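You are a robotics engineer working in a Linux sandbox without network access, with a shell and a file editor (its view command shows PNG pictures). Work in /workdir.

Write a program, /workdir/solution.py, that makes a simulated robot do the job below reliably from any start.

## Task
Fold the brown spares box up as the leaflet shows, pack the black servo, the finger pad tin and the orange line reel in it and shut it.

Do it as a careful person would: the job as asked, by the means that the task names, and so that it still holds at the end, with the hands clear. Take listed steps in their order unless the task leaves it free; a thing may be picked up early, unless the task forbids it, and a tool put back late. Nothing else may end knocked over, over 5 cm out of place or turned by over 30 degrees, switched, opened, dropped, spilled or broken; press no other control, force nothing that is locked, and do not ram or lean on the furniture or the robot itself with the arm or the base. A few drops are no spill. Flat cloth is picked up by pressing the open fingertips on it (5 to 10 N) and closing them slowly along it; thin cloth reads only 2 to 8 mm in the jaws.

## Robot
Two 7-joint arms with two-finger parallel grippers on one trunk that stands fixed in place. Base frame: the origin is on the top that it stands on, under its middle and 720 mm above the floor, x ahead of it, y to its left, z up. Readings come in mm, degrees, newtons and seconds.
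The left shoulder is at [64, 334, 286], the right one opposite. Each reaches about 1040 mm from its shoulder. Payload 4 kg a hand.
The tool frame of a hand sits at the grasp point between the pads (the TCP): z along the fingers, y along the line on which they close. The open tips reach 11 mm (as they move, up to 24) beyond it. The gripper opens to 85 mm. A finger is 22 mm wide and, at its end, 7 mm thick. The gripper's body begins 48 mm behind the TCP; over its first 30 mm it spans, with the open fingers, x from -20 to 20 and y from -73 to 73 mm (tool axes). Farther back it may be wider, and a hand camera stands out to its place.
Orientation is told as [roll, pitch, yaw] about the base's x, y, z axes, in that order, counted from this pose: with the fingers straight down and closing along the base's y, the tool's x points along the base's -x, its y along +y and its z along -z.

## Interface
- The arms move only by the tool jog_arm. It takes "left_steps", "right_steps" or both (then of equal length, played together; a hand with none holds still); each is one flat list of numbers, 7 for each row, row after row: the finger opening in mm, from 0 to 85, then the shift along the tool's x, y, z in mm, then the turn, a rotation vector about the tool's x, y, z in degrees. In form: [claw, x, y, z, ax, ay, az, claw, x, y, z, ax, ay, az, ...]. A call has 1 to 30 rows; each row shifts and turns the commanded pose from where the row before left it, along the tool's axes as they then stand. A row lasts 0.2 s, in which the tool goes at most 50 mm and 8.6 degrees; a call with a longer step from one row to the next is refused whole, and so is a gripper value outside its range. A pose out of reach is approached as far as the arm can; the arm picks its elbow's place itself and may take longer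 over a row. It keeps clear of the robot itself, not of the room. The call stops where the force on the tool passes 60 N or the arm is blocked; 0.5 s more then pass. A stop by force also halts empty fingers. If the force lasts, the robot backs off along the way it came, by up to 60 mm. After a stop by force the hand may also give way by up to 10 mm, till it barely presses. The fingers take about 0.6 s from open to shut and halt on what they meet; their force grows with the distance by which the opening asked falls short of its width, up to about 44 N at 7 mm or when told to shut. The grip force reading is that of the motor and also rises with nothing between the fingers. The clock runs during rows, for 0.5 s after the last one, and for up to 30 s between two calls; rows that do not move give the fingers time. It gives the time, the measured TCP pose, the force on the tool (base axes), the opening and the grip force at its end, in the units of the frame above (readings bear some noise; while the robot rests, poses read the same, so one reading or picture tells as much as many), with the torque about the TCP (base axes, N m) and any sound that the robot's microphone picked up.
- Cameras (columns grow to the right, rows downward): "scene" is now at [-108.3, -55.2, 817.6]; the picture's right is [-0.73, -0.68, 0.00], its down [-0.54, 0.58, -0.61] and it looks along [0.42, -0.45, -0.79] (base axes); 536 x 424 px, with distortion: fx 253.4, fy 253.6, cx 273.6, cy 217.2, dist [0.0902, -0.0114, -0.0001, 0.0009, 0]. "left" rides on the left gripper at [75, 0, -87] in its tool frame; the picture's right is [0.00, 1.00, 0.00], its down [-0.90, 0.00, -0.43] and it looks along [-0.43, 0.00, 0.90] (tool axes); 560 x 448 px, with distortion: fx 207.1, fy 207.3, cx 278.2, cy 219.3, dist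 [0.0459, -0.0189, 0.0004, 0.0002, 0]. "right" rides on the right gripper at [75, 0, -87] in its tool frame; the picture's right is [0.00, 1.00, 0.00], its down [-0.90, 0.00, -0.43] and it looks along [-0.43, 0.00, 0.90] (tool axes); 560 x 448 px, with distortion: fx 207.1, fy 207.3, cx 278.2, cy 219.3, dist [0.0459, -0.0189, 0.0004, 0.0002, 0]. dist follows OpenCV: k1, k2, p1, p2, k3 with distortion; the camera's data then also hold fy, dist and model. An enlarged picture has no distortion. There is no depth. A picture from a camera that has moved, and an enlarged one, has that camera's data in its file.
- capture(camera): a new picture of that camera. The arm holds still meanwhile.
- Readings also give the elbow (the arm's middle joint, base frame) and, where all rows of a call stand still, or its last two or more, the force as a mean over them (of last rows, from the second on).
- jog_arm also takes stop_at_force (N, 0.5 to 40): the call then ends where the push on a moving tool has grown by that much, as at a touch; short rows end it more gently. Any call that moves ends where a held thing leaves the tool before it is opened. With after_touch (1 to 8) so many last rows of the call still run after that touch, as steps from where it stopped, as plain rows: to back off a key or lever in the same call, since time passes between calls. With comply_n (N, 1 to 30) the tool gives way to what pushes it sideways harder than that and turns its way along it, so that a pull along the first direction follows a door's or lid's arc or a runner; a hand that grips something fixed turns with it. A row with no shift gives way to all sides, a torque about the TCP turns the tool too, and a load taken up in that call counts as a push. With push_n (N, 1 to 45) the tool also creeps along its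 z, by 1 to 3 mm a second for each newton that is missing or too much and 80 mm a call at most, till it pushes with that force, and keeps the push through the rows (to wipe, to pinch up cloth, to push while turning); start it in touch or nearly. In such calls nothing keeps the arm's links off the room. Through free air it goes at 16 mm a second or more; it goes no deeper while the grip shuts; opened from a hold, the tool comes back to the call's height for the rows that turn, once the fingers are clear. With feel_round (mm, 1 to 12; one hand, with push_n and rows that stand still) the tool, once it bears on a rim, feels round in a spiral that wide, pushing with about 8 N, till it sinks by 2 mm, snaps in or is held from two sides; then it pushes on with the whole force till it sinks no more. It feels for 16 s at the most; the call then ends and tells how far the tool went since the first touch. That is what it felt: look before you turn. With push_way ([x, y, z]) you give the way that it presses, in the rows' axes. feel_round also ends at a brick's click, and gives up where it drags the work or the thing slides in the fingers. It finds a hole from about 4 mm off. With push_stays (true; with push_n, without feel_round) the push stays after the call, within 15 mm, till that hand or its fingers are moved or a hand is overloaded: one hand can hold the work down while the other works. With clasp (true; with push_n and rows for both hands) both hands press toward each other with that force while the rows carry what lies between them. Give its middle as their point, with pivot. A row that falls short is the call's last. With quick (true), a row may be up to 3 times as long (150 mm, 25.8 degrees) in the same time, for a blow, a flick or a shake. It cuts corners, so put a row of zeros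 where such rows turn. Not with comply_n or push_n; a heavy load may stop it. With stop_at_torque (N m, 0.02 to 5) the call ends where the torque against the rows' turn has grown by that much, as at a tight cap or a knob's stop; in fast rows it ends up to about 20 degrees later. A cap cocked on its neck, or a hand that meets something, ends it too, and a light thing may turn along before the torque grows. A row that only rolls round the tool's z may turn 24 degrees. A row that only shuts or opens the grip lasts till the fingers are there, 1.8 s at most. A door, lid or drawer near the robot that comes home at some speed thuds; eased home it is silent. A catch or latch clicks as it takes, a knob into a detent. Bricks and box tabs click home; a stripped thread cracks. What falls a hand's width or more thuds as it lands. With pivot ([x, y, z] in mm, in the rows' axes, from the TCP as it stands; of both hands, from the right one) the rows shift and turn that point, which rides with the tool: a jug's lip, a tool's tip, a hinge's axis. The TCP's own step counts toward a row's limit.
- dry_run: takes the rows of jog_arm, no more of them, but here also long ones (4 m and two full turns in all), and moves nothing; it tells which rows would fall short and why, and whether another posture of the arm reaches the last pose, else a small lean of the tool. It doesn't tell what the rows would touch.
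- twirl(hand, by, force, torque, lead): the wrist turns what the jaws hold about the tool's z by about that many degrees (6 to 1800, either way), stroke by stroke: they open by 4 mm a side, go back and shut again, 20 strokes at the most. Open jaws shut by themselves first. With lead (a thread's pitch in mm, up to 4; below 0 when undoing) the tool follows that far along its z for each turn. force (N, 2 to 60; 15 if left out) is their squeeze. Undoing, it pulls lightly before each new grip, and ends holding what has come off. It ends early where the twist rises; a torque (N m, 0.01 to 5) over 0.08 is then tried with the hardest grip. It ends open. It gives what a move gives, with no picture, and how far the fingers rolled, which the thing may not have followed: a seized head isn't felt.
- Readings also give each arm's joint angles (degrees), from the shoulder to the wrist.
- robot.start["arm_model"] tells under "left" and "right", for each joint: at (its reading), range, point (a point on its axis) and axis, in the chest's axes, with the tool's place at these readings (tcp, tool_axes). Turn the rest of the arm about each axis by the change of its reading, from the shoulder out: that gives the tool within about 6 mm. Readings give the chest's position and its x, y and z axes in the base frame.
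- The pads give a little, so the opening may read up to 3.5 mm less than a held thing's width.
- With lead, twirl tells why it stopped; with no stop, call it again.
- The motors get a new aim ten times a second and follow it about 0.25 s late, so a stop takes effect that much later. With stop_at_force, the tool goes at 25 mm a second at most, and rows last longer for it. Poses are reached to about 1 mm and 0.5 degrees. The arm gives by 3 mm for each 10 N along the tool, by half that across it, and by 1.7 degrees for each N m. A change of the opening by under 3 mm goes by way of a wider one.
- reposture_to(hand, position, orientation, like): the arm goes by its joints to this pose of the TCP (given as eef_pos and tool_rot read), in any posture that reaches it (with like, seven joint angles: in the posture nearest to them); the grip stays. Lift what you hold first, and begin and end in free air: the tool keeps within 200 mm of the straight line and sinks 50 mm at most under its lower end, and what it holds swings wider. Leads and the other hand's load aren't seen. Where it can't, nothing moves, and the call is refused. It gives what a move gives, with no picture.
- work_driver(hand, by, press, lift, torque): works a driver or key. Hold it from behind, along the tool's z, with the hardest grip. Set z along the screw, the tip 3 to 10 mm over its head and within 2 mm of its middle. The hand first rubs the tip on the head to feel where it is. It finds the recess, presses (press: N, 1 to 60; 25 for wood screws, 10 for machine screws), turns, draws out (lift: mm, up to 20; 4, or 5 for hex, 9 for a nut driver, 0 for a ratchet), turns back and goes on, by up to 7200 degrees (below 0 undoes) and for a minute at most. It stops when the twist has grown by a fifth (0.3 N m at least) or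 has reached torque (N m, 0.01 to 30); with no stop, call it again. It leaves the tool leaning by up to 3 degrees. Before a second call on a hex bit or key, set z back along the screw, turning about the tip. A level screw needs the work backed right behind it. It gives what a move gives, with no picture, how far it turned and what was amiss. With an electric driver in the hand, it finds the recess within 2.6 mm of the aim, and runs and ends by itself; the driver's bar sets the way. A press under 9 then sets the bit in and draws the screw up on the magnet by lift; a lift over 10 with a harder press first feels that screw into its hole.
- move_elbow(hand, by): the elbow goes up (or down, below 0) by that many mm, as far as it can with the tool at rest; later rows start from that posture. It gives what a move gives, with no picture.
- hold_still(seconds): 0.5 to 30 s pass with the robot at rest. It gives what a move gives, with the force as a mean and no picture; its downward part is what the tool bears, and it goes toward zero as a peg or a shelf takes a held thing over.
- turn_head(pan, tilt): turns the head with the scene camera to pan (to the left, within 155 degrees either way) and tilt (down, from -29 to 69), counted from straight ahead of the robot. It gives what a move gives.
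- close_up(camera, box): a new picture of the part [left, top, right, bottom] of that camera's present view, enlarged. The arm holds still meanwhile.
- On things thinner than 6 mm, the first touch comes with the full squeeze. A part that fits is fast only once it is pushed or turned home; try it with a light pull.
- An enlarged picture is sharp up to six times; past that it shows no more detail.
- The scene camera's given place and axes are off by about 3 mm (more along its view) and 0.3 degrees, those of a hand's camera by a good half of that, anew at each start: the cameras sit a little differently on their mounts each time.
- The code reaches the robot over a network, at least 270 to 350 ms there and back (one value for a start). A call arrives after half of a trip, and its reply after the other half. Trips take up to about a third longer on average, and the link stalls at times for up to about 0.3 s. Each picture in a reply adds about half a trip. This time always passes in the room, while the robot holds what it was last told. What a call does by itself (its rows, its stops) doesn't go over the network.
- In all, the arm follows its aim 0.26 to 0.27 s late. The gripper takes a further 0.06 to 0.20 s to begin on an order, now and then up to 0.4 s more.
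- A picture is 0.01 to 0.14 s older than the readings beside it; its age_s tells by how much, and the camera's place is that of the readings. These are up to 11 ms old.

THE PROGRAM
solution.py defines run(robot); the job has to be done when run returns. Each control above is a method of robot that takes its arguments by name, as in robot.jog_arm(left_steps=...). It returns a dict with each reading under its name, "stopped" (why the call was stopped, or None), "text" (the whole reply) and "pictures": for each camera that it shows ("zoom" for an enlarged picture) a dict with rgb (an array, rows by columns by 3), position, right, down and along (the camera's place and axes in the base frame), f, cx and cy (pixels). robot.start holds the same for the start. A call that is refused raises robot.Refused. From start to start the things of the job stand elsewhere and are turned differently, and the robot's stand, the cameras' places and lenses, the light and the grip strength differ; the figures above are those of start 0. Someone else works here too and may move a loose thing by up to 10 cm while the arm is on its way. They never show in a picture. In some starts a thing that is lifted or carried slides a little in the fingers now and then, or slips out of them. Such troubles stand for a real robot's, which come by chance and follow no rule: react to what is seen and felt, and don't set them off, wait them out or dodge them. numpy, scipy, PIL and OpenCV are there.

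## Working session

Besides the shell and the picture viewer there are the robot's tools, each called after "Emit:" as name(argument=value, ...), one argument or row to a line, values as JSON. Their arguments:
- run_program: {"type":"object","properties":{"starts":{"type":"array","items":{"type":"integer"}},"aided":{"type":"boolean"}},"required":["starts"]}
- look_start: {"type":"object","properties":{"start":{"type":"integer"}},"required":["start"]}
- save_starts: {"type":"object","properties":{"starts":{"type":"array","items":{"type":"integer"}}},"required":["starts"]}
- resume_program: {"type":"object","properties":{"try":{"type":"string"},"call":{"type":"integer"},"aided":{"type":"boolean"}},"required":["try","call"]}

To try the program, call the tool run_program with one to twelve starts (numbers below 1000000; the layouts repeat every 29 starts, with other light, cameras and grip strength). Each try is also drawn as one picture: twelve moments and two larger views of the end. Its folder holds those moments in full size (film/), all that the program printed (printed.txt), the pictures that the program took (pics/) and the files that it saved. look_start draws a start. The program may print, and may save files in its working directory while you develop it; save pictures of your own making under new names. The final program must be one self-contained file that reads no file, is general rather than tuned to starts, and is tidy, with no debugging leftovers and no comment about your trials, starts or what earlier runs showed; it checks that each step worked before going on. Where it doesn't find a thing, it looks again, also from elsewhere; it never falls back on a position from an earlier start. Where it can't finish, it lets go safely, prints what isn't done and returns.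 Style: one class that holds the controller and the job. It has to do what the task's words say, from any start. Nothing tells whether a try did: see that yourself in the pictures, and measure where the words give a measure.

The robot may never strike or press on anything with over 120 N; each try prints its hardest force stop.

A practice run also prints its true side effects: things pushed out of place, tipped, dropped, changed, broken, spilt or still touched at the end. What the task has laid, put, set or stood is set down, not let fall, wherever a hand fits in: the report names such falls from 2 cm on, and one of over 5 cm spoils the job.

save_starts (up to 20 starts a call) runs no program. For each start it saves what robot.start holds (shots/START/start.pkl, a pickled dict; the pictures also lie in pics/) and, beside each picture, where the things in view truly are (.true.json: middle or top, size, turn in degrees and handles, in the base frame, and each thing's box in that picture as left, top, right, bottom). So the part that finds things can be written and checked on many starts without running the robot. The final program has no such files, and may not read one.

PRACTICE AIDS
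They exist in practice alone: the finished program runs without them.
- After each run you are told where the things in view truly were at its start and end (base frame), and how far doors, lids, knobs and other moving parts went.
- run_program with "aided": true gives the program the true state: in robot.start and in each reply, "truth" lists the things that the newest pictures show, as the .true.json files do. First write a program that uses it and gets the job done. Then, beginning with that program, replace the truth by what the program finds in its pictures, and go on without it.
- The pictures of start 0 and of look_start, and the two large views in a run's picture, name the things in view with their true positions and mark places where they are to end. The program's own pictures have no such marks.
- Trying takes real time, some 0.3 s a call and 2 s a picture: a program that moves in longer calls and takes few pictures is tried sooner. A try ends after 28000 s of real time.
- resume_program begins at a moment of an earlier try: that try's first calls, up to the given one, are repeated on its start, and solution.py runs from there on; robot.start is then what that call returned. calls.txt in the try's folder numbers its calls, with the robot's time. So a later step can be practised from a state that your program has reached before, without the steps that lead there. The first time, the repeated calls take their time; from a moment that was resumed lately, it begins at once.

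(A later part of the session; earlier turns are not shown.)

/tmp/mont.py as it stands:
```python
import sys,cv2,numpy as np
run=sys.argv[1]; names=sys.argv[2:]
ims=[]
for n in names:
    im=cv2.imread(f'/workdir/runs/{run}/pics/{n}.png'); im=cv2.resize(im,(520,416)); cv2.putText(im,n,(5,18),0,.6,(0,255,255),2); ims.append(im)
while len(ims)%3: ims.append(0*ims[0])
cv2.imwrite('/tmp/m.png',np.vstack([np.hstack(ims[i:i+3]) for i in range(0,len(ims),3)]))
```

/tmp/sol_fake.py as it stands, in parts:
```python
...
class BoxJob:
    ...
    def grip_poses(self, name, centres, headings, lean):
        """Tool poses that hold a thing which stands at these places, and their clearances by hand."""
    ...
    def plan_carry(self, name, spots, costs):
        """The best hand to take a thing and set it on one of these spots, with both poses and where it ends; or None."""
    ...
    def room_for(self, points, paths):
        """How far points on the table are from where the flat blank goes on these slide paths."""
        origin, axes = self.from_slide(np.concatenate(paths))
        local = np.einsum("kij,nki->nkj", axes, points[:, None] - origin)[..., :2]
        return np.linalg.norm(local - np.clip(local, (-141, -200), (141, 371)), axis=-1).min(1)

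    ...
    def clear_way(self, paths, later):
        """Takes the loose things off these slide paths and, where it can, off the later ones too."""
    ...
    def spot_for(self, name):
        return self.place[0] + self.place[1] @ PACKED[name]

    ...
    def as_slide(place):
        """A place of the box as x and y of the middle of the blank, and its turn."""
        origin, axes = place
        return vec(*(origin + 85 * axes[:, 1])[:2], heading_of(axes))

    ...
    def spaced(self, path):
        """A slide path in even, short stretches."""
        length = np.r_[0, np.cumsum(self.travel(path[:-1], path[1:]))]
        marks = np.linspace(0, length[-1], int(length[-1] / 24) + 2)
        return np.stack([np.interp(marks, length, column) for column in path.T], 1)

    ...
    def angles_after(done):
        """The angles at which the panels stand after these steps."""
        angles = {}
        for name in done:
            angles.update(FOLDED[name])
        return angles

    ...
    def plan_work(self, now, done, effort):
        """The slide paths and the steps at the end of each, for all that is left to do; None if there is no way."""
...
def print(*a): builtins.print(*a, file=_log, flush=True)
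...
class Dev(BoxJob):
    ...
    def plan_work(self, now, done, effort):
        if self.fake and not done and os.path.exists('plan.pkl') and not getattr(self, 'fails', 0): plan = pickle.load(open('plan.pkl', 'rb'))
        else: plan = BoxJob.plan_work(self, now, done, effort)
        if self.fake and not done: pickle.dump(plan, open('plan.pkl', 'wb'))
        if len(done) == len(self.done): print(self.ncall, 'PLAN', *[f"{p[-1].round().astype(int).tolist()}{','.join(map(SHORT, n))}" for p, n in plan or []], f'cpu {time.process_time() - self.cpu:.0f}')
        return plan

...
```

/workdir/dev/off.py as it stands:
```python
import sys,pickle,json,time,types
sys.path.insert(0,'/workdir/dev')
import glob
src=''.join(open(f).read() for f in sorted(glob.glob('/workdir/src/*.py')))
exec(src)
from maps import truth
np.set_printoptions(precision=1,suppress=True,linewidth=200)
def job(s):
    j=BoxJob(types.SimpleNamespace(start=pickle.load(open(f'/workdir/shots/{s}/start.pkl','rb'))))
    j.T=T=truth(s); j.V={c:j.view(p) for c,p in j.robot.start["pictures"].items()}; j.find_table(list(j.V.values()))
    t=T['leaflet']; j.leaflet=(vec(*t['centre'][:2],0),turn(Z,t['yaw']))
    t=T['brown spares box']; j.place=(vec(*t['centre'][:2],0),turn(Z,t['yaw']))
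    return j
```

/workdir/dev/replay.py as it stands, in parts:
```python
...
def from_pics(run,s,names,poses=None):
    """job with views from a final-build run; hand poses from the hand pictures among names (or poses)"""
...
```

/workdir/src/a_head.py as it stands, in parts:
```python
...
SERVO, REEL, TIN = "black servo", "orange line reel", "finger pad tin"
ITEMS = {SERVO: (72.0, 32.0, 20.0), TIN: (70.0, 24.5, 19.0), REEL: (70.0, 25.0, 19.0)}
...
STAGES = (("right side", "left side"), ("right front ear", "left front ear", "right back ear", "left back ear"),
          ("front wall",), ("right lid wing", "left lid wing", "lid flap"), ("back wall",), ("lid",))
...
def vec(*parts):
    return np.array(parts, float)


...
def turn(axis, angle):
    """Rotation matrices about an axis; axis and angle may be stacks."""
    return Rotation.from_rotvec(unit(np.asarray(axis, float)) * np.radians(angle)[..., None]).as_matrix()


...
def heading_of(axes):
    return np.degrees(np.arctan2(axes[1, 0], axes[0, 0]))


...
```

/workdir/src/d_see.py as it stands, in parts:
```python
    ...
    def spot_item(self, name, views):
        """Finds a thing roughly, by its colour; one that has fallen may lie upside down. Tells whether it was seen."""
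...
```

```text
truly, at the end (base frame, mm): brown spares box middle [407.0, -336.0, 2.0], turned 61.0 degrees; brown spares box left side middle [362.0, -416.0, 26.0], turned to 89.6 degrees (shut 90.0, open 0.0); brown spares box wall top middle [488.0, -381.0, 51.0], turned to 86.5 degrees (shut 90.0, open 0.0); leaflet middle [488.0, -65.0, 133.0], turned -46.0 degrees; brown spares box inner wall middle [485.0, -379.0, 27.0], turned to 92.7 degrees (shut 90.0, open 0.0); brown spares box lid middle [401.0, -332.0, 47.0], turned to 94.5 degrees (shut 90.0, open 0.0); brown spares box back wall middle [322.0, -288.0, 26.0], turned to 87.6 degrees (shut 90.0, open 0.0); brown spares box right side middle [452.0, -256.0, 26.0], turned to 89.6 degrees (shut 90.0, open 0.0)
truly, parts that move: brown spares box right front ear turns from 90 (shut) to 0 (open) degrees: -0 at the start, -76.9 to 153.5 on the way, 89.6 at the end; brown spares box right side turns from 90 (shut) to 0 (open) degrees: 0 at the start, 0 to 160.8 on the way, 89.6 at the end; brown spares box front wall turns from 90 (shut) to 0 (open) degrees: -0 at the start, -0.1 to 90.9 on the way, 89.4 at the end; brown spares box wall top turns from 90 (shut) to 0 (open) degrees: -0 at the start, -0 to 96.6 on the way, 86.5 at the end; brown spares box right back ear turns from 90 (shut) to 0 (open) degrees: 0 at the start, -76.9 to 151.2 on the way, 89.5 at the end; brown spares box right lid wing turns from 90 (shut) to 0 (open) degrees: 0 at the start, 0 to 172 on the way, 98.6 at the end; brown spares box inner wall turns from 90 (shut) to 0 (open) degrees: 0 at the start, 0 to 108.7 on the way, 92.7 at the end; brown spares box back wall turns from 90 (shut) to 0 (open) degrees: -0 at the start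, -1.4 to 90.5 on the way, 87.6 at the end
The box is folded, packed and shut.

start 135: the program ran to its end; ended at 865 s after 407 calls; force stops 0; side effects: none; picture: runs/079_start135/film.png
truly, at the start (base frame, mm): brown spares box middle [306.0, -405.0, 2.0], turned 77.0 degrees; black servo middle [506.0, -663.0, 10.0], turned -108.0 degrees; brown spares box inside top [304.0, -405.0, 3.0], turned 77.0 degrees; finger pad tin middle [600.0, -481.0, 10.0], turned -133.0 degrees; orange line reel middle [431.0, -624.0, 10.0], turned 166.0 degrees; leaflet middle [534.0, -159.0, 133.0], turned -54.0 degrees; brown spares box left side middle [281.0, -519.0, 2.0], turned to 0.0 degrees (shut 90.0, open 0.0); brown spares box left back ear middle [163.0, -492.0, 2.0], turned to 0.0 degrees (shut 90.0, open 0.0); brown spares box right front ear middle [451.0, -319.0, 2.0], turned to -0.0 degrees (shut 90.0, open 0.0); brown spares box left front ear middle [400.0, -545.0, 2.0], turned to -0.0 degrees (shut 90.0, open 0.0); brown spares box right side middle [331.0, -292.0, 2.0], turned to 0.0 degrees (shut 90.0, open 0.0); brown spares box left lid wing middle [48.0, -457.0, 2.0], turned to 0.0 degrees (shut 90.0, open 0.0)
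truly, at the end (base frame, mm): brown spares box middle [260.0, -357.0, 2.0], turned 12.0 degrees; brown spares box wall top middle [280.0, -448.0, 51.0], turned to 86.4 degrees (shut 90.0, open 0.0); brown spares box front wall middle [281.0, -451.0, 26.0], turned to 89.4 degrees (shut 90.0, open 0.0); brown spares box inner wall middle [279.0, -444.0, 27.0], turned to 92.8 degrees (shut 90.0, open 0.0); brown spares box lid flap middle [278.0, -440.0, 29.0], turned to 86.7 degrees (shut 90.0, open 0.0); brown spares box back wall middle [239.0, -261.0, 26.0], turned to 87.5 degrees (shut 90.0, open 0.0); brown spares box right side middle [350.0, -337.0, 26.0], turned to 89.7 degrees (shut 90.0, open 0.0); brown spares box lid middle [259.0, -350.0, 50.0], turned to 92.9 degrees (shut 90.0, open 0.0); leaflet middle [552.0, -148.0, 133.0], turned -51.0 degrees; brown spares box left lid wing middle [177.0, -371.0, 31.0], turned to 97.5 degrees (shut 90.0, open 0.0); brown spares box left side middle [170.0, -376.0, 26.0], turned to 89.3 degrees (shut 90.0, open 0.0)
truly, parts that move: brown spares box left side turns from 90 (shut) to 0 (open) degrees: 0 at the start, 0 to 159.7 on the way, 89.3 at the end; brown spares box left back ear turns from 90 (shut) to 0 (open) degrees: 0 at the start, -73.7 to 147.5 on the way, 89.5 at the end; brown spares box right front ear turns from 90 (shut) to 0 (open) degrees: -0 at the start, -76.7 to 160.9 on the way, 89.6 at the end; brown spares box left front ear turns from 90 (shut) to 0 (open) degrees: -0 at the start, -67.2 to 151.2 on the way, 89.6 at the end; brown spares box right side turns from 90 (shut) to 0 (open) degrees: 0 at the start, -0.1 to 160.7 on the way, 89.7 at the end; brown spares box left lid wing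 turns from 90 (shut) to 0 (open) degrees: 0 at the start, 0 to 172 on the way, 97.5 at the end; brown spares box front wall turns from 90 (shut) to 0 (open) degrees: -0 at the start, -0 to 91 on the way, 89.4 at the end; brown spares box wall top turns from 90 (shut) to 0 (open) degrees: -0 at the start, -0 to 97 on the way, 86.4 at the end
The box is folded, packed and shut.

start 136: the program ran to its end; ended at 846 s after 350 calls; force stops 0; side effects: none; picture: runs/079_start136/film.png
truly, at the start (base frame, mm): brown spares box middle [208.0, 111.0, 2.0], turned 14.0 degrees; black servo middle [9.0, -190.0, 10.0], turned 54.0 degrees; brown spares box inside top [207.0, 113.0, 3.0], turned 14.0 degrees; finger pad tin middle [311.0, -127.0, 10.0], turned 126.0 degrees; orange line reel middle [405.0, -179.0, 10.0], turned -166.0 degrees; leaflet middle [525.0, 105.0, 133.0], turned -92.0 degrees; brown spares box right side middle [320.0, 139.0, 2.0], turned to 0.0 degrees (shut 90.0, open 0.0); brown spares box right front ear middle [349.0, 20.0, 2.0], turned to -0.0 degrees (shut 90.0, open 0.0); brown spares box right back ear middle [291.0, 256.0, 2.0], turned to 0.0 degrees (shut 90.0, open 0.0); brown spares box front wall middle [236.0, -6.0, 2.0], turned to -0.0 degrees (shut 90.0, open 0.0); brown spares box wall top middle [243.0, -33.0, 2.0], turned to -0.0 degrees (shut 90.0, open 0.0); brown spares box inner wall middle [250.0, -60.0, 2.0], turned to 0.0 degrees (shut 90.0, open 0.0); brown spares box back wall middle [179.0, 229.0, 2.0], turned to -0.0 degrees (shut 90.0, open 0.0); brown spares box right lid wing middle [253.0, 370.0, 2.0], turned to 0.0 degrees (shut 90.0, open 0.0); brown spares box left side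 middle [95.0, 84.0, 2.0], turned to 0.0 degrees (shut 90.0, open 0.0); brown spares box left front ear middle [124.0, -35.0, 2.0], turned to -0.0 degrees (shut 90.0, open 0.0)
truly, at the end (base frame, mm): brown spares box middle [384.0, -226.0, 2.0], turned 36.0 degrees; brown spares box wall top middle [439.0, -302.0, 51.0], turned to 87.4 degrees (shut 90.0, open 0.0); leaflet middle [525.0, 105.0, 133.0], turned -92.0 degrees; brown spares box front wall middle [441.0, -305.0, 26.0], turned to 89.4 degrees (shut 90.0, open 0.0); brown spares box inner wall middle [437.0, -299.0, 27.0], turned to 91.8 degrees (shut 90.0, open 0.0); brown spares box left side middle [310.0, -280.0, 26.0], turned to 89.5 degrees (shut 90.0, open 0.0); brown spares box lid middle [380.0, -221.0, 48.0], turned to 93.8 degrees (shut 90.0, open 0.0); brown spares box right side middle [458.0, -172.0, 26.0], turned to 89.5 degrees (shut 90.0, open 0.0); brown spares box back wall middle [327.0, -147.0, 26.0], turned to 87.6 degrees (shut 90.0, open 0.0)
truly, parts that move: brown spares box right side turns from 90 (shut) to 0 (open) degrees: 0 at the start, 0 to 161 on the way, 89.5 at the end; brown spares box right front ear turns from 90 (shut) to 0 (open) degrees: -0 at the start, -78 to 154.2 on the way, 89.6 at the end; brown spares box right back ear turns from 90 (shut) to 0 (open) degrees: 0 at the start, -77.9 to 150.2 on the way, 89.5 at the end; brown spares box front wall turns from 90 (shut) to 0 (open) degrees: -0 at the start, -0.1 to 90.8 on the way, 89.4 at the end; brown spares box wall top turns from 90 (shut) to 0 (open) degrees: -0 at the start, -0 to 96.3 on the way, 87.4 at the end; brown spares box inner wall turns from 90 (shut) to 0 (open) degrees: 0 at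 the start, 0 to 108.3 on the way, 91.8 at the end; brown spares box back wall turns from 90 (shut) to 0 (open) degrees: -0 at the start, -0.9 to 90.5 on the way, 87.6 at the end; brown spares box right lid wing turns from 90 (shut) to 0 (open) degrees: 0 at the start, 0 to 172 on the way, 99 at the end
The box is folded, packed and shut.
```

```bash
cd /workdir && ls runs/079_start130 runs/079_start130/film; cat runs/079_start130/printed.txt; tail -60 runs/079_start130/calls.txt | cut -c1-200
```

```text
runs/079_start130:
calls.txt
film
film.png
pics
printed.txt
solution.py

runs/079_start130/film:
00_0s.png
01_48s.png
02_73s.png
03_117s.png
04_172s.png
05_242s.png
06_306s.png
07_394s.png
08_545s.png
09_583s.png
10_600s.png
11_624s.png
Not finished, as no free spot was found for the finger pad tin. Not folded: back wall, lid. Not packed: black servo, finger pad tin, orange line reel.
240 534.5 s jog_arm
241 539.7 s jog_arm
242 541.8 s jog_arm
243 544.2 s jog_arm
244 544.5 s capture
245 544.9 s capture
246 547.5 s turn_head
247 547.8 s capture
248 548.2 s capture
249 548.7 s capture
250 553.7 s turn_head
251 554.0 s capture
252 554.5 s capture
253 555.0 s capture
254 561.5 s jog_arm
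255 565.3 s jog_arm
256 566.6 s turn_head
257 566.9 s capture
258 567.4 s capture
259 567.9 s capture
260 571.5 s jog_arm
261 573.4 s jog_arm
262 574.6 s turn_head
263 574.9 s capture
264 575.4 s capture
265 575.9 s capture
266 580.3 s jog_arm
267 581.3 s jog_arm
268 582.6 s turn_head
269 582.9 s capture
270 583.4 s capture
271 583.9 s capture
272 588.6 s jog_arm
273 589.7 s jog_arm
274 591.0 s turn_head
275 591.3 s capture
276 591.8 s capture
277 592.2 s capture
278 597.2 s jog_arm
279 598.2 s jog_arm
280 599.5 s turn_head
281 599.8 s capture
282 600.3 s capture
283 600.8 s capture
284 604.5 s jog_arm
285 605.5 s jog_arm
286 606.8 s turn_head
287 607.1 s capture
288 607.5 s capture
289 608.0 s capture
290 612.5 s jog_arm
291 613.6 s jog_arm
292 614.9 s turn_head
293 615.2 s capture
294 615.6 s capture
295 616.1 s capture
296 621.1 s jog_arm
297 622.1 s jog_arm
298 623.2 s jog_arm
299 624.2 s jog_arm
```

View /workdir/runs/079_start130/film.png

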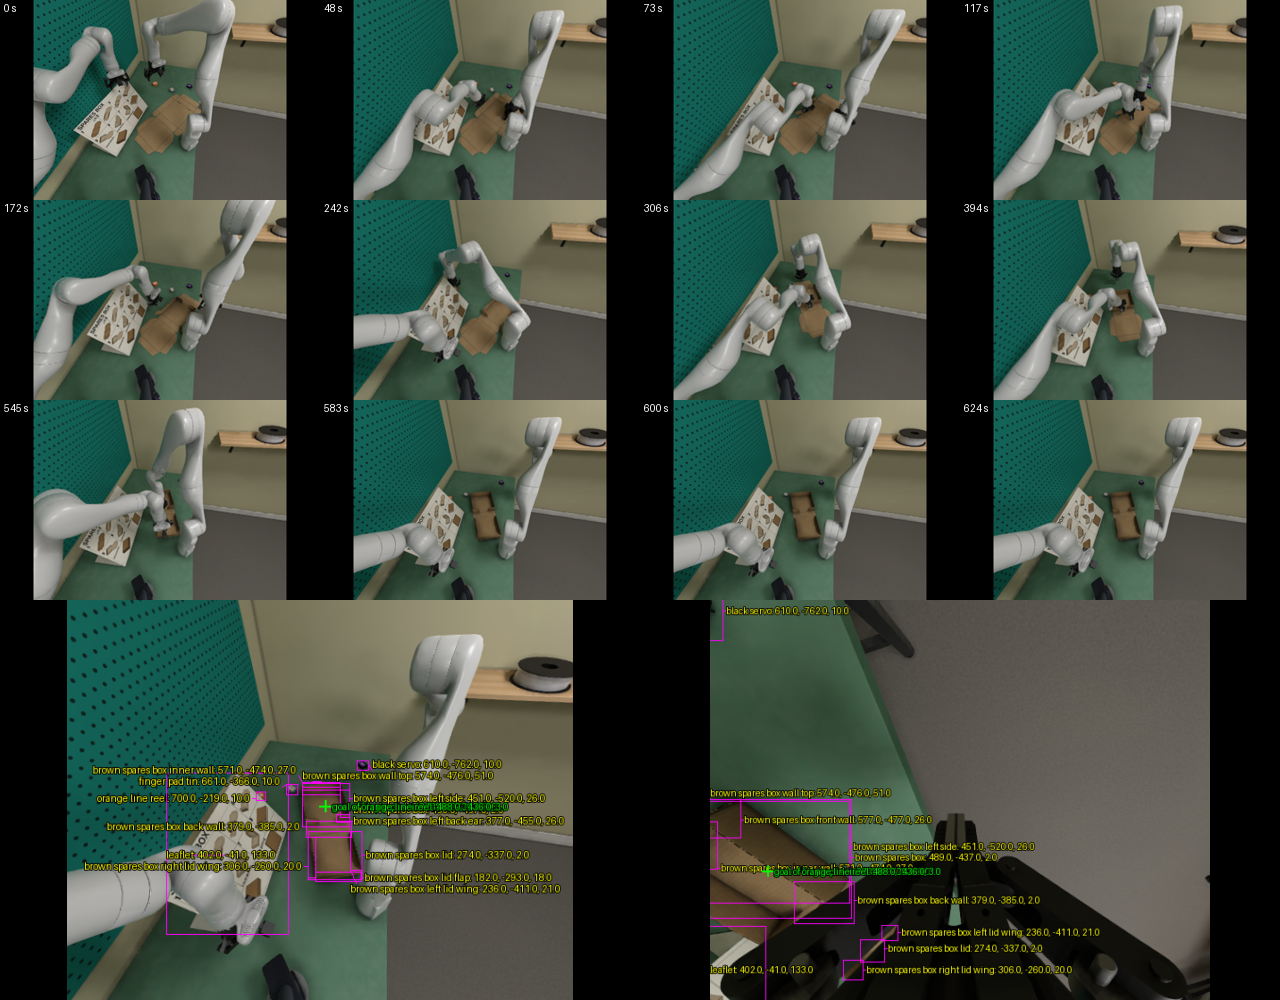

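```bash
cd /workdir && cat > /tmp/ends.py <<'E'
import sys,cv2,glob,numpy as np
run=sys.argv[1]; ims=[]
for d in sorted(glob.glob(f'/workdir/runs/{run}_start*')):
    im=cv2.imread(d+'/film.png')[600:]
    im=cv2.resize(im,(768,240),interpolation=cv2.INTER_AREA)
    f=sorted(glob.glob(d+'/film/*.png'))[-1]; a=cv2.resize(cv2.imread(f),(400,316))
    p=sorted(glob.glob(d+'/pics/*_left.png')+glob.glob(d+'/pics/*_right.png'),key=lambda s:int(s.split('/')[-1].split('_')[0]))
    cv2.putText(a,d[-3:],(5,20),0,.7,(0,255,255),2); ims.append(a)
while len(ims)%4: ims.append(0*ims[0])
cv2.imwrite('/tmp/m.png',np.vstack([np.hstack(ims[i:i+4]) for i in range(0,len(ims),4)]))
ims=[]
for d in sorted(glob.glob(f'/workdir/runs/{run}_start*')):
    p=sorted(glob.glob(d+'/pics/*_left.png')+glob.glob(d+'/pics/*_right.png'),key=lambda s:int(s.split('/')[-1].split('_')[0]))
    best=None
    for f in p[::-1][:14]:
        im=cv2.imread(f).astype(int); b,g,r=im[...,0],im[...,1],im[...,2]
        n=((r>170)&(r>1.7*g)&(r>2.5*b)).sum()
        if n>250: best=f; break
    a=cv2.resize(cv2.imread(best or p[-1]),(400,320)); cv2.putText(a,d[-3:]+' '+(best or p[-1]).split('/')[-1][:-4],(5,20),0,.7,(0,255,255),2); ims.append(a)
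while len(ims)%4: ims.append(0*ims[0])
cv2.imwrite('/tmp/m2.png',np.vstack([np.hstack(ims[i:i+4]) for i in range(0,len(ims),4)]))
E
python /tmp/ends.py 079; cat src/g_place.py | head -220
```

```text
    # ------------------------------------------------------------------ choosing where to work

    def step_for(self, name, done):
        """The ways to do a step, with all the card standing that may stand by then."""
        key = name, bool(done)
        if key not in self.steps:
            stage = next(k for k, names in enumerate(STAGES) if name in names)
            angles = self.angles_after([other for names in STAGES[:stage + 1] for other in names if other != name and done])
            build = {"front wall": self.front_step, "back wall": self.back_step, "lid": self.lid_step}
            self.steps[key] = build[name](angles) if name in build else (self.ear_step if "ear" in name else self.flap_step)(name, angles)
        return self.steps[key]

    @staticmethod
    def angles_after(done):
        """The angles at which the panels stand after these steps."""
        angles = {}
        for name in done:
            angles.update(FOLDED[name])
        return angles

    @staticmethod
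    def next_steps(done):
        """The steps of which any may come next."""
        return next(([name for name in names if name not in done] for names in STAGES if set(names) - set(done)), [])

    def score_at(self, name, q, done):
        """How well a step can be done at a slide place; below zero it cannot."""
        key = (name, bool(done), *q.round(1))
        if key not in self.scores:
            before, after = (self.rim(self.angles_after(steps), 60) for steps in (done, done + [name] * (name != "lid")))
            rising = after[:, 2] > 5
            free = self.blank_gap(q, np.r_[before[rising] + 20 * Z, after[rising]]) > 8
            self.scores[key] = self.rate_step(self.step_for(name, done), self.from_slide(q), 0.0)[0] if free else -99.0
        return self.scores[key]

    def steps_at(self, q, done, enough):
        """The steps that can be done in a row at a slide place, and the least of their scores."""
        names, least = [], 35.0
        while True:
            name = next((n for n in self.next_steps(done + names) if self.score_at(n, q, done + names) >= enough), None)
            if name is None:
                return names, least
            least = min(least, self.score_at(name, q, done + names))
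            names.append(name)

    def candidates(self, now, done):
        """Slide places near both arms where the blank is clear of the room, the nearer ones likelier first.

        While all is flat the blank can only be shifted, not turned.
        """
        rng = np.random.default_rng(4)
        q = rng.uniform((40, -620, -180), (620, 480, 180), (40000 if done else 4000, 3))
        q[:, 2] = q[:, 2] if done else now[2]
        q = q[np.maximum(*(np.linalg.norm(q[:, :2] - s[:2], axis=1) for s in self.shoulder.values())) < 880]
        luck, rim = rng.uniform(.4, 1, len(q)), self.rim(self.angles_after(done), 60)
        for part in (rim[::13], rim[::4], rim):
            free = self.blank_gap(q, part) > 20
            q, luck = q[free], luck[free]
        return q[np.argsort(self.travel(now, q) * luck)]

    @staticmethod
    def travel(a, b):
        """How far the blank's ends go between two slide places."""
        return np.hypot(np.linalg.norm((b - a)[..., :2], axis=-1), 3 * wrap((b - a)[..., 2]))

    def good_places(self, now, done, waiting):
        """Tries slide places from a list till enough are rated, and varies the best; gives them with their steps, the best first."""
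        found, rng, rim = [], np.random.default_rng(5), self.rim(self.angles_after(done), 60)

        def consider(q):
            for enough in (8.0, 1.0):
                names, least = self.steps_at(q, done, enough)
                if names:
                    travel = self.travel(now, q)
                    worth = 12 * len(names) + min(least, 20) - 40 * (least < 8) + min(self.blank_gap(q, rim), 40) / 5
                    found.append((worth - travel / 30 - 10 * (travel > 0), q, names))
                    found.sort(key=lambda entry: -entry[0])
                    return

        begun = len(self.scores)
        for q in waiting:
            consider(q)
            if found and len(self.scores) - begun > (450 if found[0][0] > 10 else 1200):
                break
        for _ in range(40 if found else 0):
            q = found[rng.integers(min(3, len(found)))][1] + rng.normal(size=3) * (18, 18, 6 * bool(done))
            if self.blank_gap(q, rim) > 20:
                consider(q)
        return [entry[1:] for entry in found[:8] + found[8::6]]

    def places(self, now, done):
        """Up to three choices, far apart, of where to do the next steps: the slide path to that place, and those steps."""
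        offered = []

        def is_new(q):
            return len(offered) < 3 and all(self.travel(q, other) > 250 for other in offered)

        waiting = filter(is_new, [now, *self.candidates(now, done)])
        for _ in range(3):
            for q, names in self.good_places(now, done, waiting):
                if is_new(q):
                    path, lack = self.slide_path(now, q, done)
                    if lack < 8 and self.can_slide(path, done):
                        offered.append(q)
                        yield path, names

    def plan_work(self, now, done, effort):
        """The slide paths and the steps at the end of each, for all that is left to do; None if there is no way."""
        if not self.next_steps(done):
            return []
        for path, names in self.places(now, done):
            rest = self.plan_work(path[-1], done + names, effort)
            if rest is not None:
                return [(path, names)] + rest
            if len(self.scores) > effort:
                break
        return None
```

View /tmp/m.png

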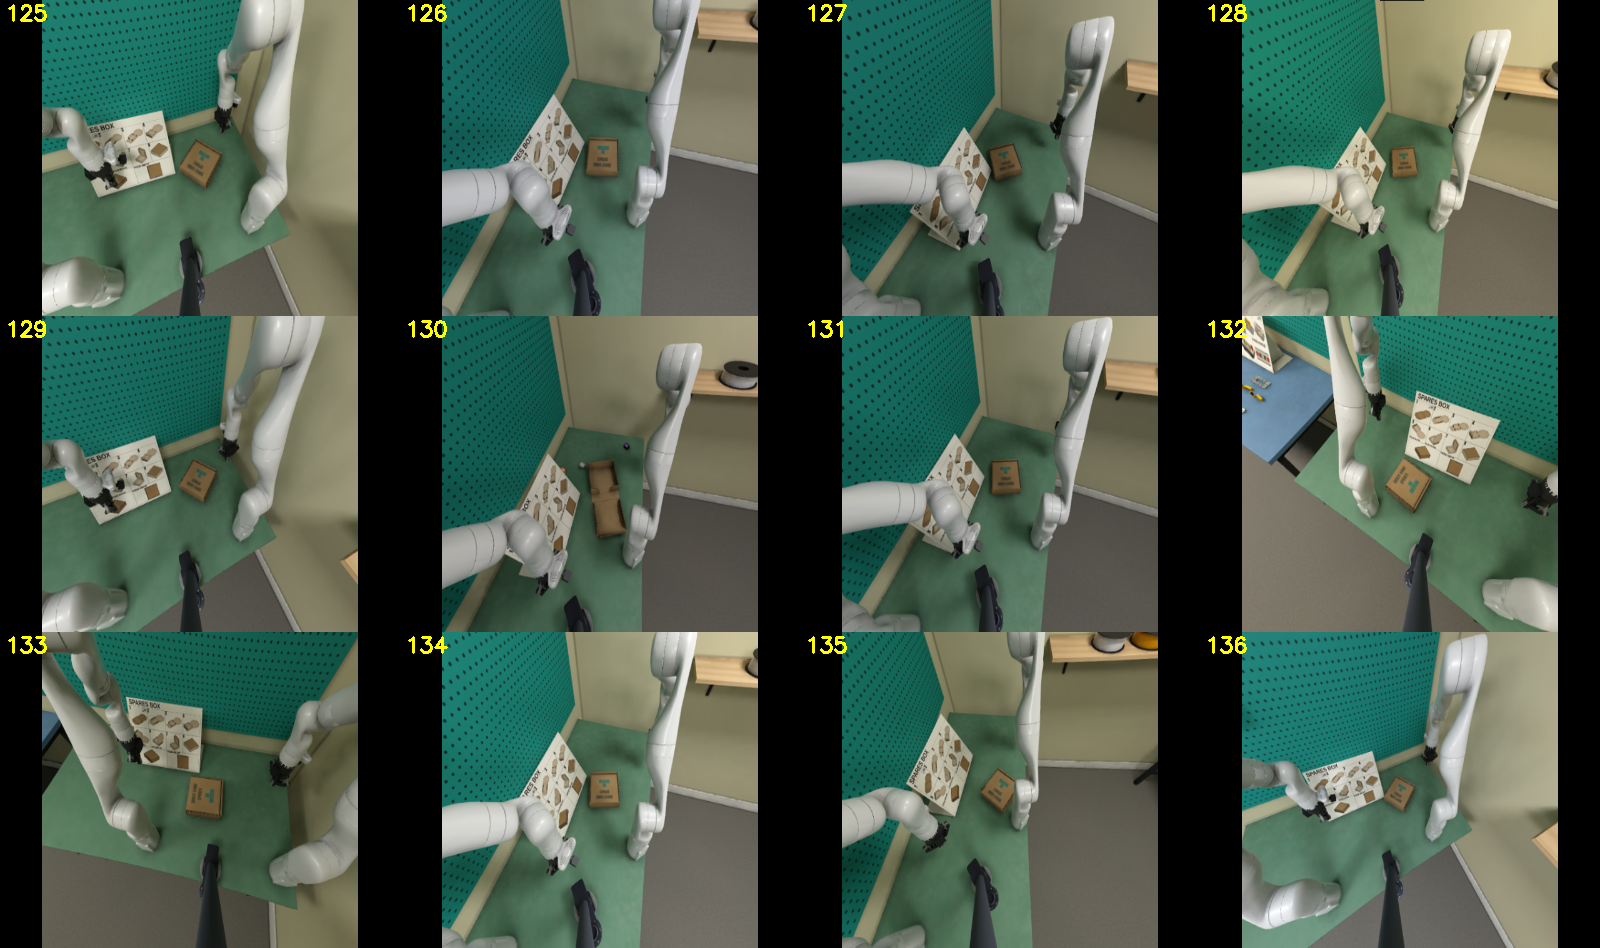

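View /tmp/m2.png

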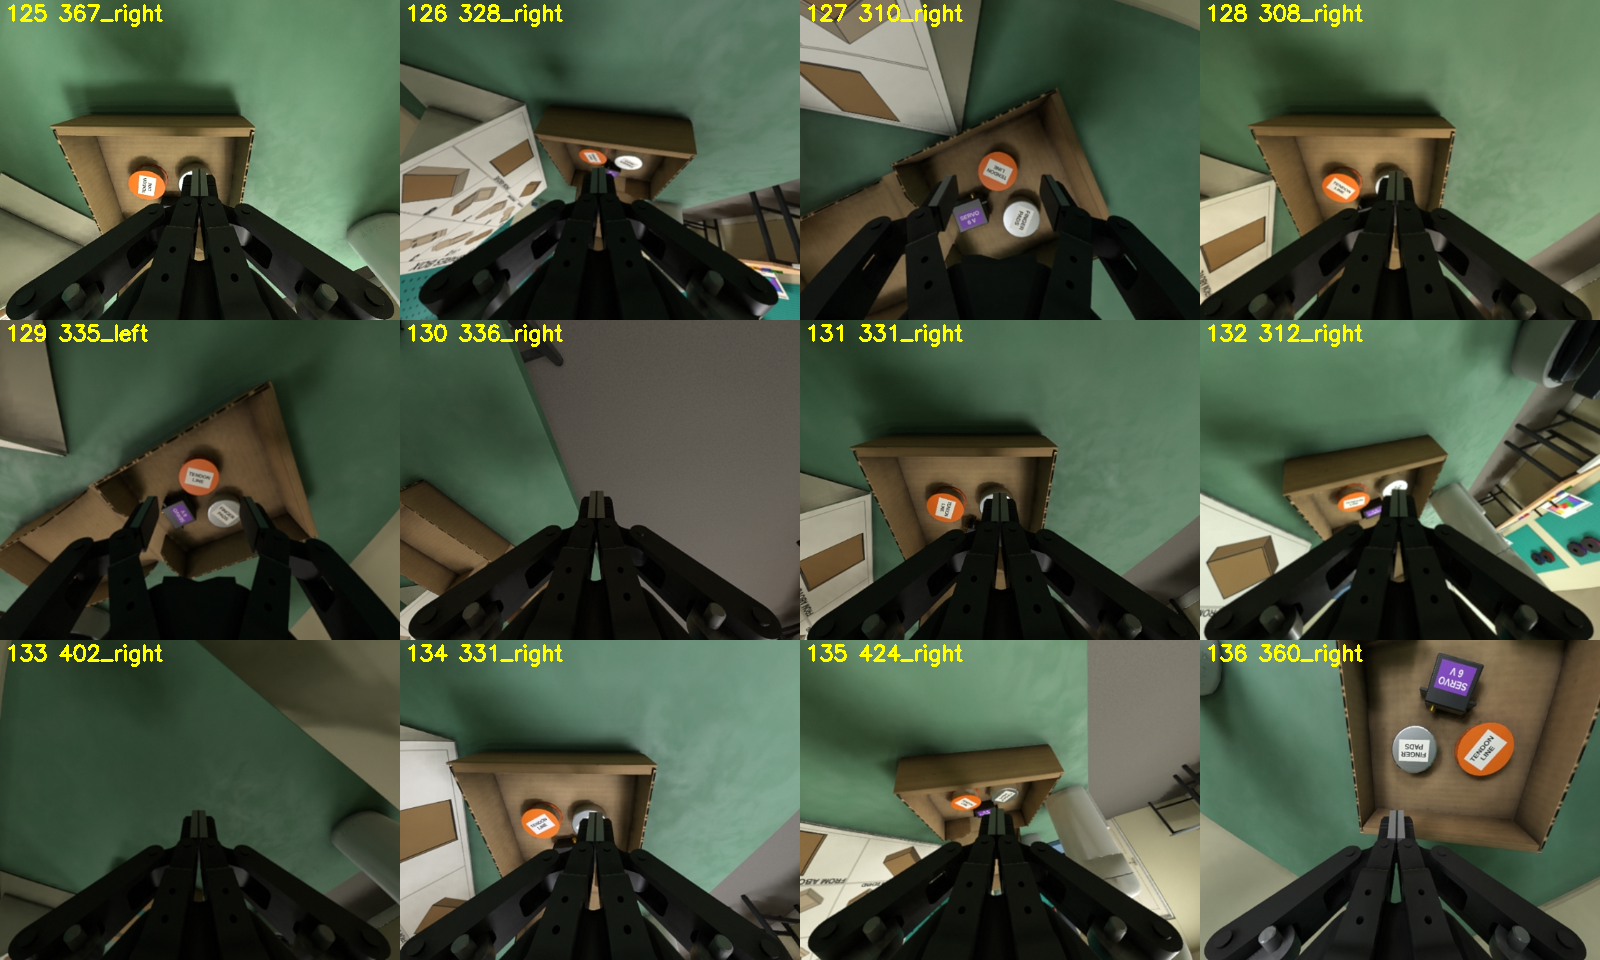

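```bash
cd /workdir && cat src/g_drag.py | sed -n '/def slide_to/,$p'; cat src/b_init.py | head -60; ls runs/079_start133/pics/*.png | sed 's/.*\///' | tail -42 | tr '\n' ' '; ls runs/079_start130/pics/*.png | sed 's/.*\///' | tr '\n' ' '
```

```text
    def slide_to(self, goal, names, later):
        """Slides the blank to a slide place, in as many goes as it takes till these steps can be done there."""
        for _ in range(10):
            now = self.as_slide(self.place)
            goal = vec(*goal[:2], goal[2] if self.done else now[2])
            near = self.travel(now, goal) < 9
            if near or self.travel(now, goal) < 60 and self.steps_at(now, self.done, 6.0)[0][:len(names)] == names:
                self.clear_way([now[None]], later)
                return
            path = self.spaced(self.slide_path(now, goal, self.done)[0])
            self.clear_way([path], later)
            hand, p, R = self.plan_slide(path, self.done, 3)
            if hand is None:
                break
            if self.slide(hand, p, R):
                self.relocate(path[len(p) - 1])
                self.find_box([hand])
        raise Setback("the blank could not be slid to where both hands reach it")

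class BoxJob:
    """Controls both arms and does the job."""

    def __init__(self, robot):
        self.robot = robot
        self.reply = start = robot.start
        self.chest, self.arm_model = np.array(start["chest position"]), start["arm_model"]
        self.shoulder = {hand: self.chest + vec(*self.arm_model[hand]["point"][0][:2], 0) for hand in HANDS}
        self.head = head = np.array(start["pictures"]["scene"]["position"])
        self.posts = [(s * (1, 1, 0), s, 52) for s in self.shoulder.values()]
        self.posts += [(vec(0, 0, 0), vec(0, 0, 90), 50), (vec(-10, 0, 110), vec(35, 0, 110), 40),
                       (vec(0, 0, 110), head * .7, 25), (head * .7, head, 45)]
        self.radii = np.r_[HAND_BALLS[:, 3], [47] * 3, [52] * 4]
        self.table = self.leaflet = self.place = self.plan = None
        self.shaped = None, None
        self.angles, self.items, self.steps, self.scores, self.done = {}, {}, {}, {}, []
        self.carrying = self.pinching = None
        self.packed, self.fallen, self.barred = set(), {}, []
        self.guesses, self.clicks = [{}], 0
        self.rolled = self.bumped = False
        self.aim = {hand: Aim(*self.pose(hand), min(start[hand + "_gripper_width"], 85.0)) for hand in HANDS}
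230_right.png 234_left.png 235_right.png 246_left.png 247_right.png 251_right.png 257_right.png 261_left.png 262_right.png 270_left.png 271_right.png 276_left.png 280_left.png 286_scene.png 287_left.png 288_right.png 289_left.png 290_right.png 291_scene.png 294_right.png 303_left.png 317_left.png 322_left.png 332_left.png 335_left.png 347_left.png 351_left.png 352_right.png 360_left.png 361_right.png 366_scene.png 367_left.png 368_right.png 373_left.png 374_right.png 391_left.png 392_right.png 394_scene.png 400_scene.png 401_left.png 402_right.png 404_scene.png 000_left.png 000_right.png 000_scene.png 002_scene.png 012_left.png 013_right.png 016_left.png 017_right.png 029_left.png 030_right.png 036_left.png 037_right.png 050_left.png 051_right.png 061_left.png 062_right.png 070_left.png 071_right.png 079_left.png 080_right.png 088_left.png 089_right.png 095_left.png 096_right.png 104_left.png 105_right.png 108_right.png 120_right.png 122_right.png 135_right.png 138_right.png 145_right.png 151_left.png 152_right.png 159_left.png 160_right.png 163_left.png 164_right.png 187_scene.png 189_scene.png 190_left.png 191_right.png 195_right.png 201_right.png 204_left.png 205_right.png 226_left.png 227_right.png 235_left.png 236_right.png 248_left.png 249_right.png 253_left.png 254_right.png 266_left.png 267_right.png 276_left.png 277_right.png 284_left.png 285_right.png 288_scene.png 289_left.png 290_right.png 292_scene.png 293_left.png 294_right.png 298_scene.png 299_left.png 300_right.png 304_scene.png 305_left.png 306_right.png 310_scene.png 311_left.png 312_right.png 316_scene.png 317_left.png 318_right.png 322_scene.png 323_left.png 324_right.png 328_scene.png 329_left.png 330_right.png 334_scene.png 335_left.png 336_right.png 
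```

```bash
cd /workdir && cat > /tmp/t.py <<'E'
import sys; sys.path.insert(0,'/workdir/dev')
from replay import *
j=job(130%29)
print(j.leaflet[0],heading_of(j.leaflet[1]), j.table)
j.leaflet=(vec(402,-41,0),turn(Z,-43.))
j.place=(vec(489,-437,0),turn(Z,65.))
j.done=[n for s in STAGES[:4] for n in s]; j.angles=j.angles_after(j.done); j.guesses=[j.angles]
j.items={SERVO:(vec(610,-762,0),179.),TIN:(vec(661,-366,0),0.),REEL:(vec(700,-219,0),0.)}
t=time.time(); plan=j.plan_work(j.as_slide(j.place),j.done,20000); print(time.time()-t)
for path,names in plan: print(path,names)
for n in ITEMS:
    print(n,j.room_for(j.items[n][0][None],[plan[0][0]]), j.plan_carry(n,j.spot_for(n)[None],np.zeros(1)) is not None)
    for lean in (0,14,-14,28,-28,42,-42):
        p,R,g=j.grip_poses(n,np.tile(j.items[n][0],(18,1)),np.arange(0,360,20.),float(lean)); print('  ',lean,{h:round(g[h].max(),1) for h in g})
E
python /tmp/t.py
```

```text
[423. -12.   0.] -53.99999999999999 [[   0.7   -0.7 1108.3]
 [   0.7    0.7  449.8]
 [  -0.7    0.7  155.6]
 [  -0.7   -0.7  249.6]]
3.2377731800079346
[[ 412.  -401.1   65. ]
 [ 411.5 -399.2   64.4]
 [ 411.1 -397.3   63.8]
 [ 410.6 -395.3   63.2]
 [ 410.2 -393.4   62.6]
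 [ 409.8 -391.5   62. ]
 [ 409.3 -389.6   61.4]
 [ 403.9 -382.6   60.9]
 [ 398.6 -375.6   60.5]
 [ 393.2 -368.6   60. ]
 [ 387.8 -361.6   59.6]
 [ 382.4 -354.6   59.1]
 [ 377.1 -347.5   58.7]
 [ 371.7 -340.5   58.3]
 [ 366.3 -333.5   57.8]
 [ 360.9 -326.5   57.4]
 [ 355.6 -319.5   56.9]
 [ 350.2 -312.5   56.5]
 [ 344.8 -305.5   56. ]
 [ 340.4 -302.1   55.2]
 [ 336.  -298.8   54.4]
 [ 331.6 -295.5   53.6]
 [ 327.1 -292.2   52.8]
 [ 322.7 -288.8   52.1]
 [ 318.3 -285.5   51.3]] ['back wall', 'lid']
black servo [112.5] True
   0 {'left': np.float64(-516.9), 'right': np.float64(1.7)}
   14 {'left': np.float64(-438.9), 'right': np.float64(35.2)}
   -14 {'left': np.float64(-438.9), 'right': np.float64(35.2)}
   28 {'left': np.float64(-363.8), 'right': np.float64(33.4)}
   -28 {'left': np.float64(-363.8), 'right': np.float64(33.4)}
   42 {'left': np.float64(-297.0), 'right': np.float64(28.8)}
   -42 {'left': np.float64(-297.0), 'right': np.float64(23.0)}
finger pad tin [0.] True
   0 {'left': np.float64(-215.9), 'right': np.float64(34.0)}
   14 {'left': np.float64(-138.9), 'right': np.float64(35.2)}
   -14 {'left': np.float64(-138.9), 'right': np.float64(35.2)}
   28 {'left': np.float64(-64.2), 'right': np.float64(33.4)}
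   -28 {'left': np.float64(-64.2), 'right': np.float64(33.4)}
   42 {'left': np.float64(-23.2), 'right': np.float64(8.0)}
   -42 {'left': np.float64(-23.2), 'right': np.float64(8.0)}
orange line reel [129.2] True
   0 {'left': np.float64(-140.2), 'right': np.float64(34.0)}
   14 {'left': np.float64(-62.3), 'right': np.float64(35.2)}
   -14 {'left': np.float64(-62.3), 'right': np.float64(35.2)}
   28 {'left': np.float64(2.2), 'right': np.float64(33.4)}
   -28 {'left': np.float64(-1.7), 'right': np.float64(33.4)}
   42 {'left': np.float64(-21.6), 'right': np.float64(28.8)}
   -42 {'left': np.float64(-21.6), 'right': np.float64(23.0)}
```

```bash
cd /workdir && python /tmp/mont.py 079_start133 347_left 351_left 352_right && cp /tmp/m.png /tmp/m3.png; python /tmp/mont.py 079_start130 164_right 187_scene 189_scene 201_right 288_scene 290_right && python - <<'E'
import cv2,numpy as np
cv2.imwrite('/tmp/m.png',np.vstack([cv2.imread('/tmp/m3.png'),cv2.imread('/tmp/m.png')]))
E
sed -n '138,175p' runs/079_start130/calls.txt | tr '\n' ';'; cat >> /tmp/t.py <<'E'
def carry(name,spots,costs):
    r=j.plan_carry(name,spots,costs); print('carry',name,len(spots),r and (r[0],r[3])); print(spots[:80,:2].astype(int).tolist()); return r is not None
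j.carry=carry
try: j.clear_way([j.spaced(plan[0][0])],[])
except Setback as e: print(e)
E
python /tmp/t.py | tail -4
```

```text
138 315.6 s jog_arm;139 319.6 s jog_arm;140 322.6 s jog_arm;141 327.1 s jog_arm;142 331.7 s jog_arm;143 332.9 s jog_arm;144 334.1 s jog_arm;145 335.4 s jog_arm;146 336.8 s jog_arm;147 338.5 s jog_arm;148 339.5 s jog_arm;149 341.0 s jog_arm;150 342.3 s jog_arm;151 343.5 s jog_arm;152 346.7 s jog_arm;153 348.4 s turn_head;154 348.7 s capture;155 350.6 s turn_head;156 350.9 s capture;157 351.4 s capture;158 351.9 s capture;159 366.6 s jog_arm;160 370.0 s jog_arm;161 370.3 s capture;162 374.9 s jog_arm;163 376.1 s jog_arm;164 377.3 s jog_arm;165 378.7 s jog_arm;166 380.1 s jog_arm;167 380.4 s capture;168 384.4 s jog_arm;169 387.6 s jog_arm;170 387.9 s capture;171 388.4 s capture;172 393.7 s jog_arm;173 398.7 s jog_arm;174 402.5 s jog_arm;175 407.2 s jog_arm;   42 {'left': np.float64(-21.6), 'right': np.float64(28.8)}
   -42 {'left': np.float64(-21.6), 'right': np.float64(23.0)}
carry finger pad tin 47 ('right', (array([ 790., -280.,    0.]), np.float64(0.0)))
[[790, -280], [820, -460], [850, -370], [820, -490], [790, -550], [850, -460], [760, -610], [880, -400], [760, -580], [790, -610], [730, -670], [850, -550], [790, -640], [760, -670], [730, -700], [910, -490], [790, -670], [760, -700], [100, 80], [730, -730], [790, -490], [160, 140], [100, 110], [700, -700], [970, -460], [160, 170], [100, 140], [130, 170], [70, 140], [160, 200], [730, -610], [190, 230], [250, 260], [790, -340], [-110, -70], [190, 260], [250, 290], [-50, -130], [-140, -40], [460, -700], [490, -730], [-140, -70], [-170, -40], [-80, -160], [400, -640], [-140, -130], [-80, -190]]
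```

View /tmp/m.png

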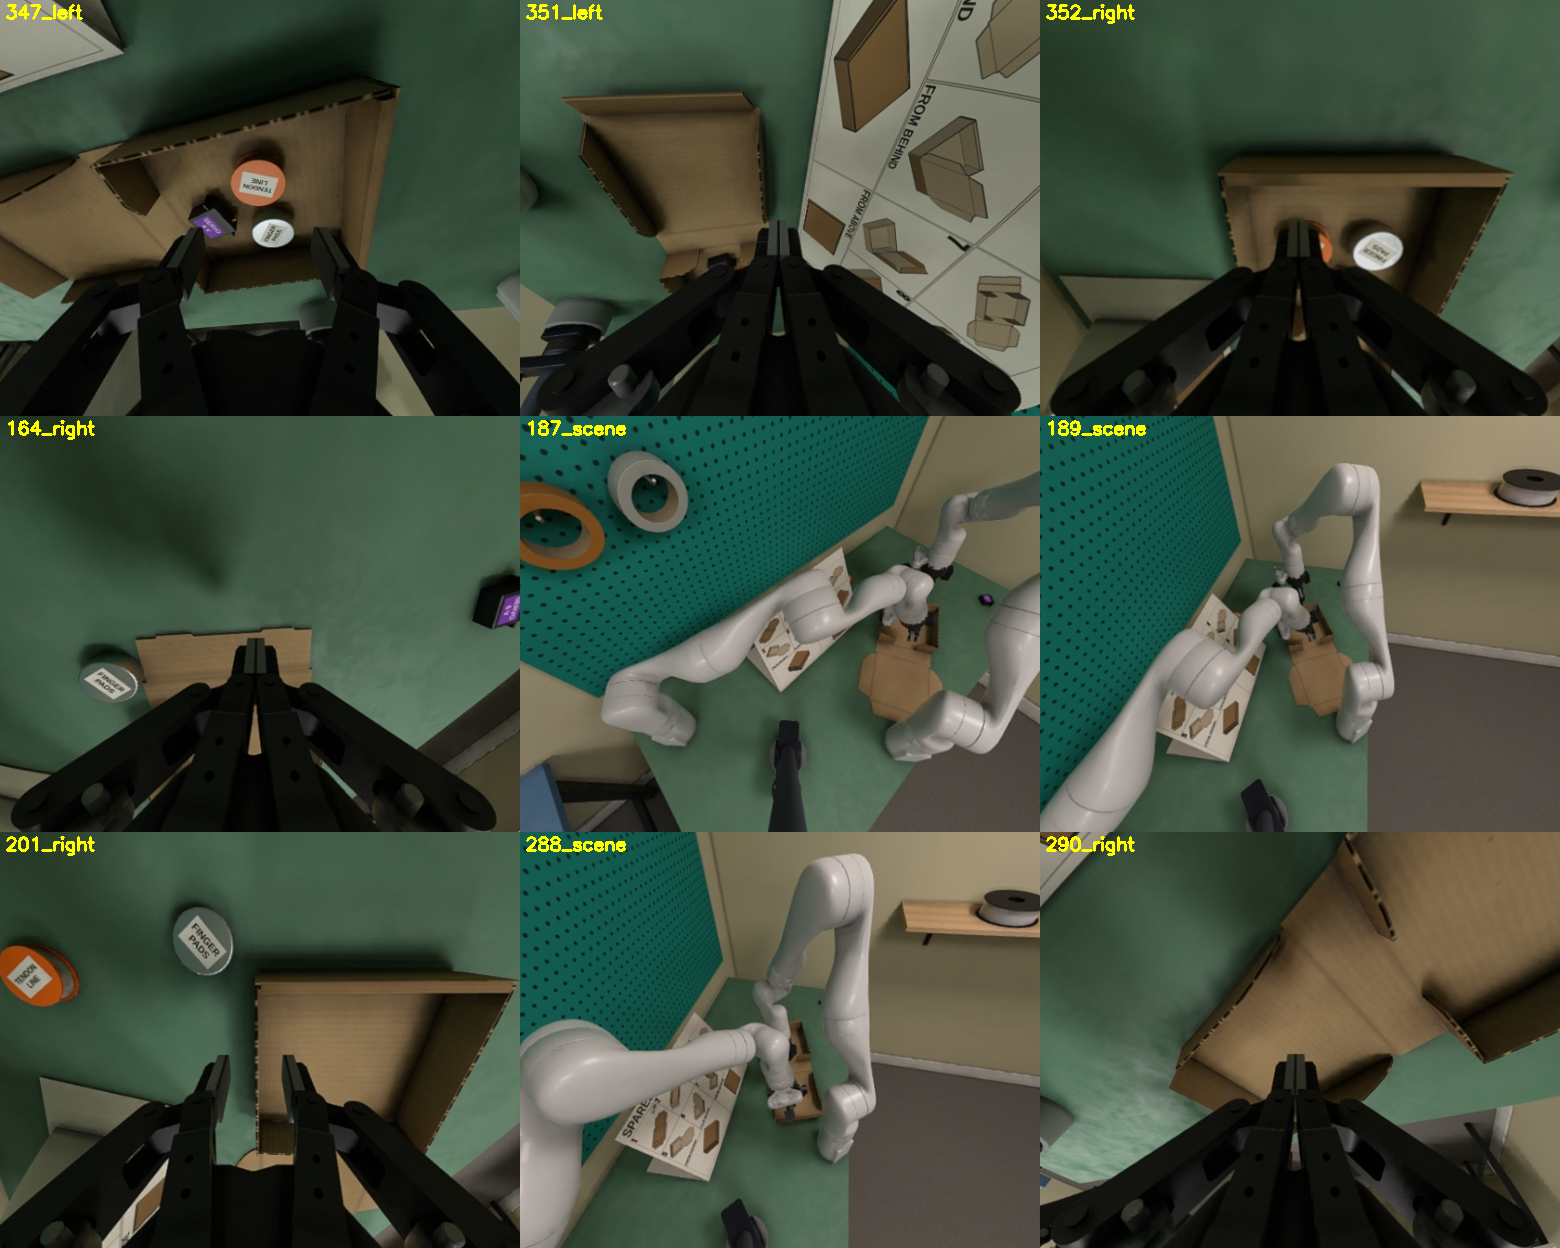

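```bash
cd /workdir && python /tmp/mont.py 079_start130 000_left 000_right 000_scene 002_scene 108_right 120_right 122_right 135_right 138_right 145_right 151_left 152_right; cat > /tmp/t2.py <<'E'
import sys; sys.path.insert(0,'/workdir/dev')
from replay import *
j=from_pics('079_start130',130,['000_left','000_right','000_scene','002_scene'])
for k in ([0],[1],[2],[3],[0,1,2,3]):
    j.items={}
    for n in ITEMS: j.spot_item(n,[j.views[i] for i in k])
    print(k,{n:v[0] for n,v in j.items.items()})
E
python /tmp/t2.py
```

```text
[0] {'orange line reel': array([ 652., -406.,    0.])}
[1] {'black servo': array([ 472., -674.,    0.]), 'finger pad tin': array([ 516., -510.,    0.]), 'orange line reel': array([ 648., -410.,    0.])}
[2] {'finger pad tin': array([ 516., -502.,    0.]), 'orange line reel': array([ 652., -402.,    0.])}
[3] {'finger pad tin': array([216.,  30.,   0.]), 'orange line reel': array([ 648., -402.,    0.])}
[0, 1, 2, 3] {'black servo': array([ 472., -674.,    0.]), 'finger pad tin': array([216.,  30.,   0.]), 'orange line reel': array([ 652., -402.,    0.])}
```

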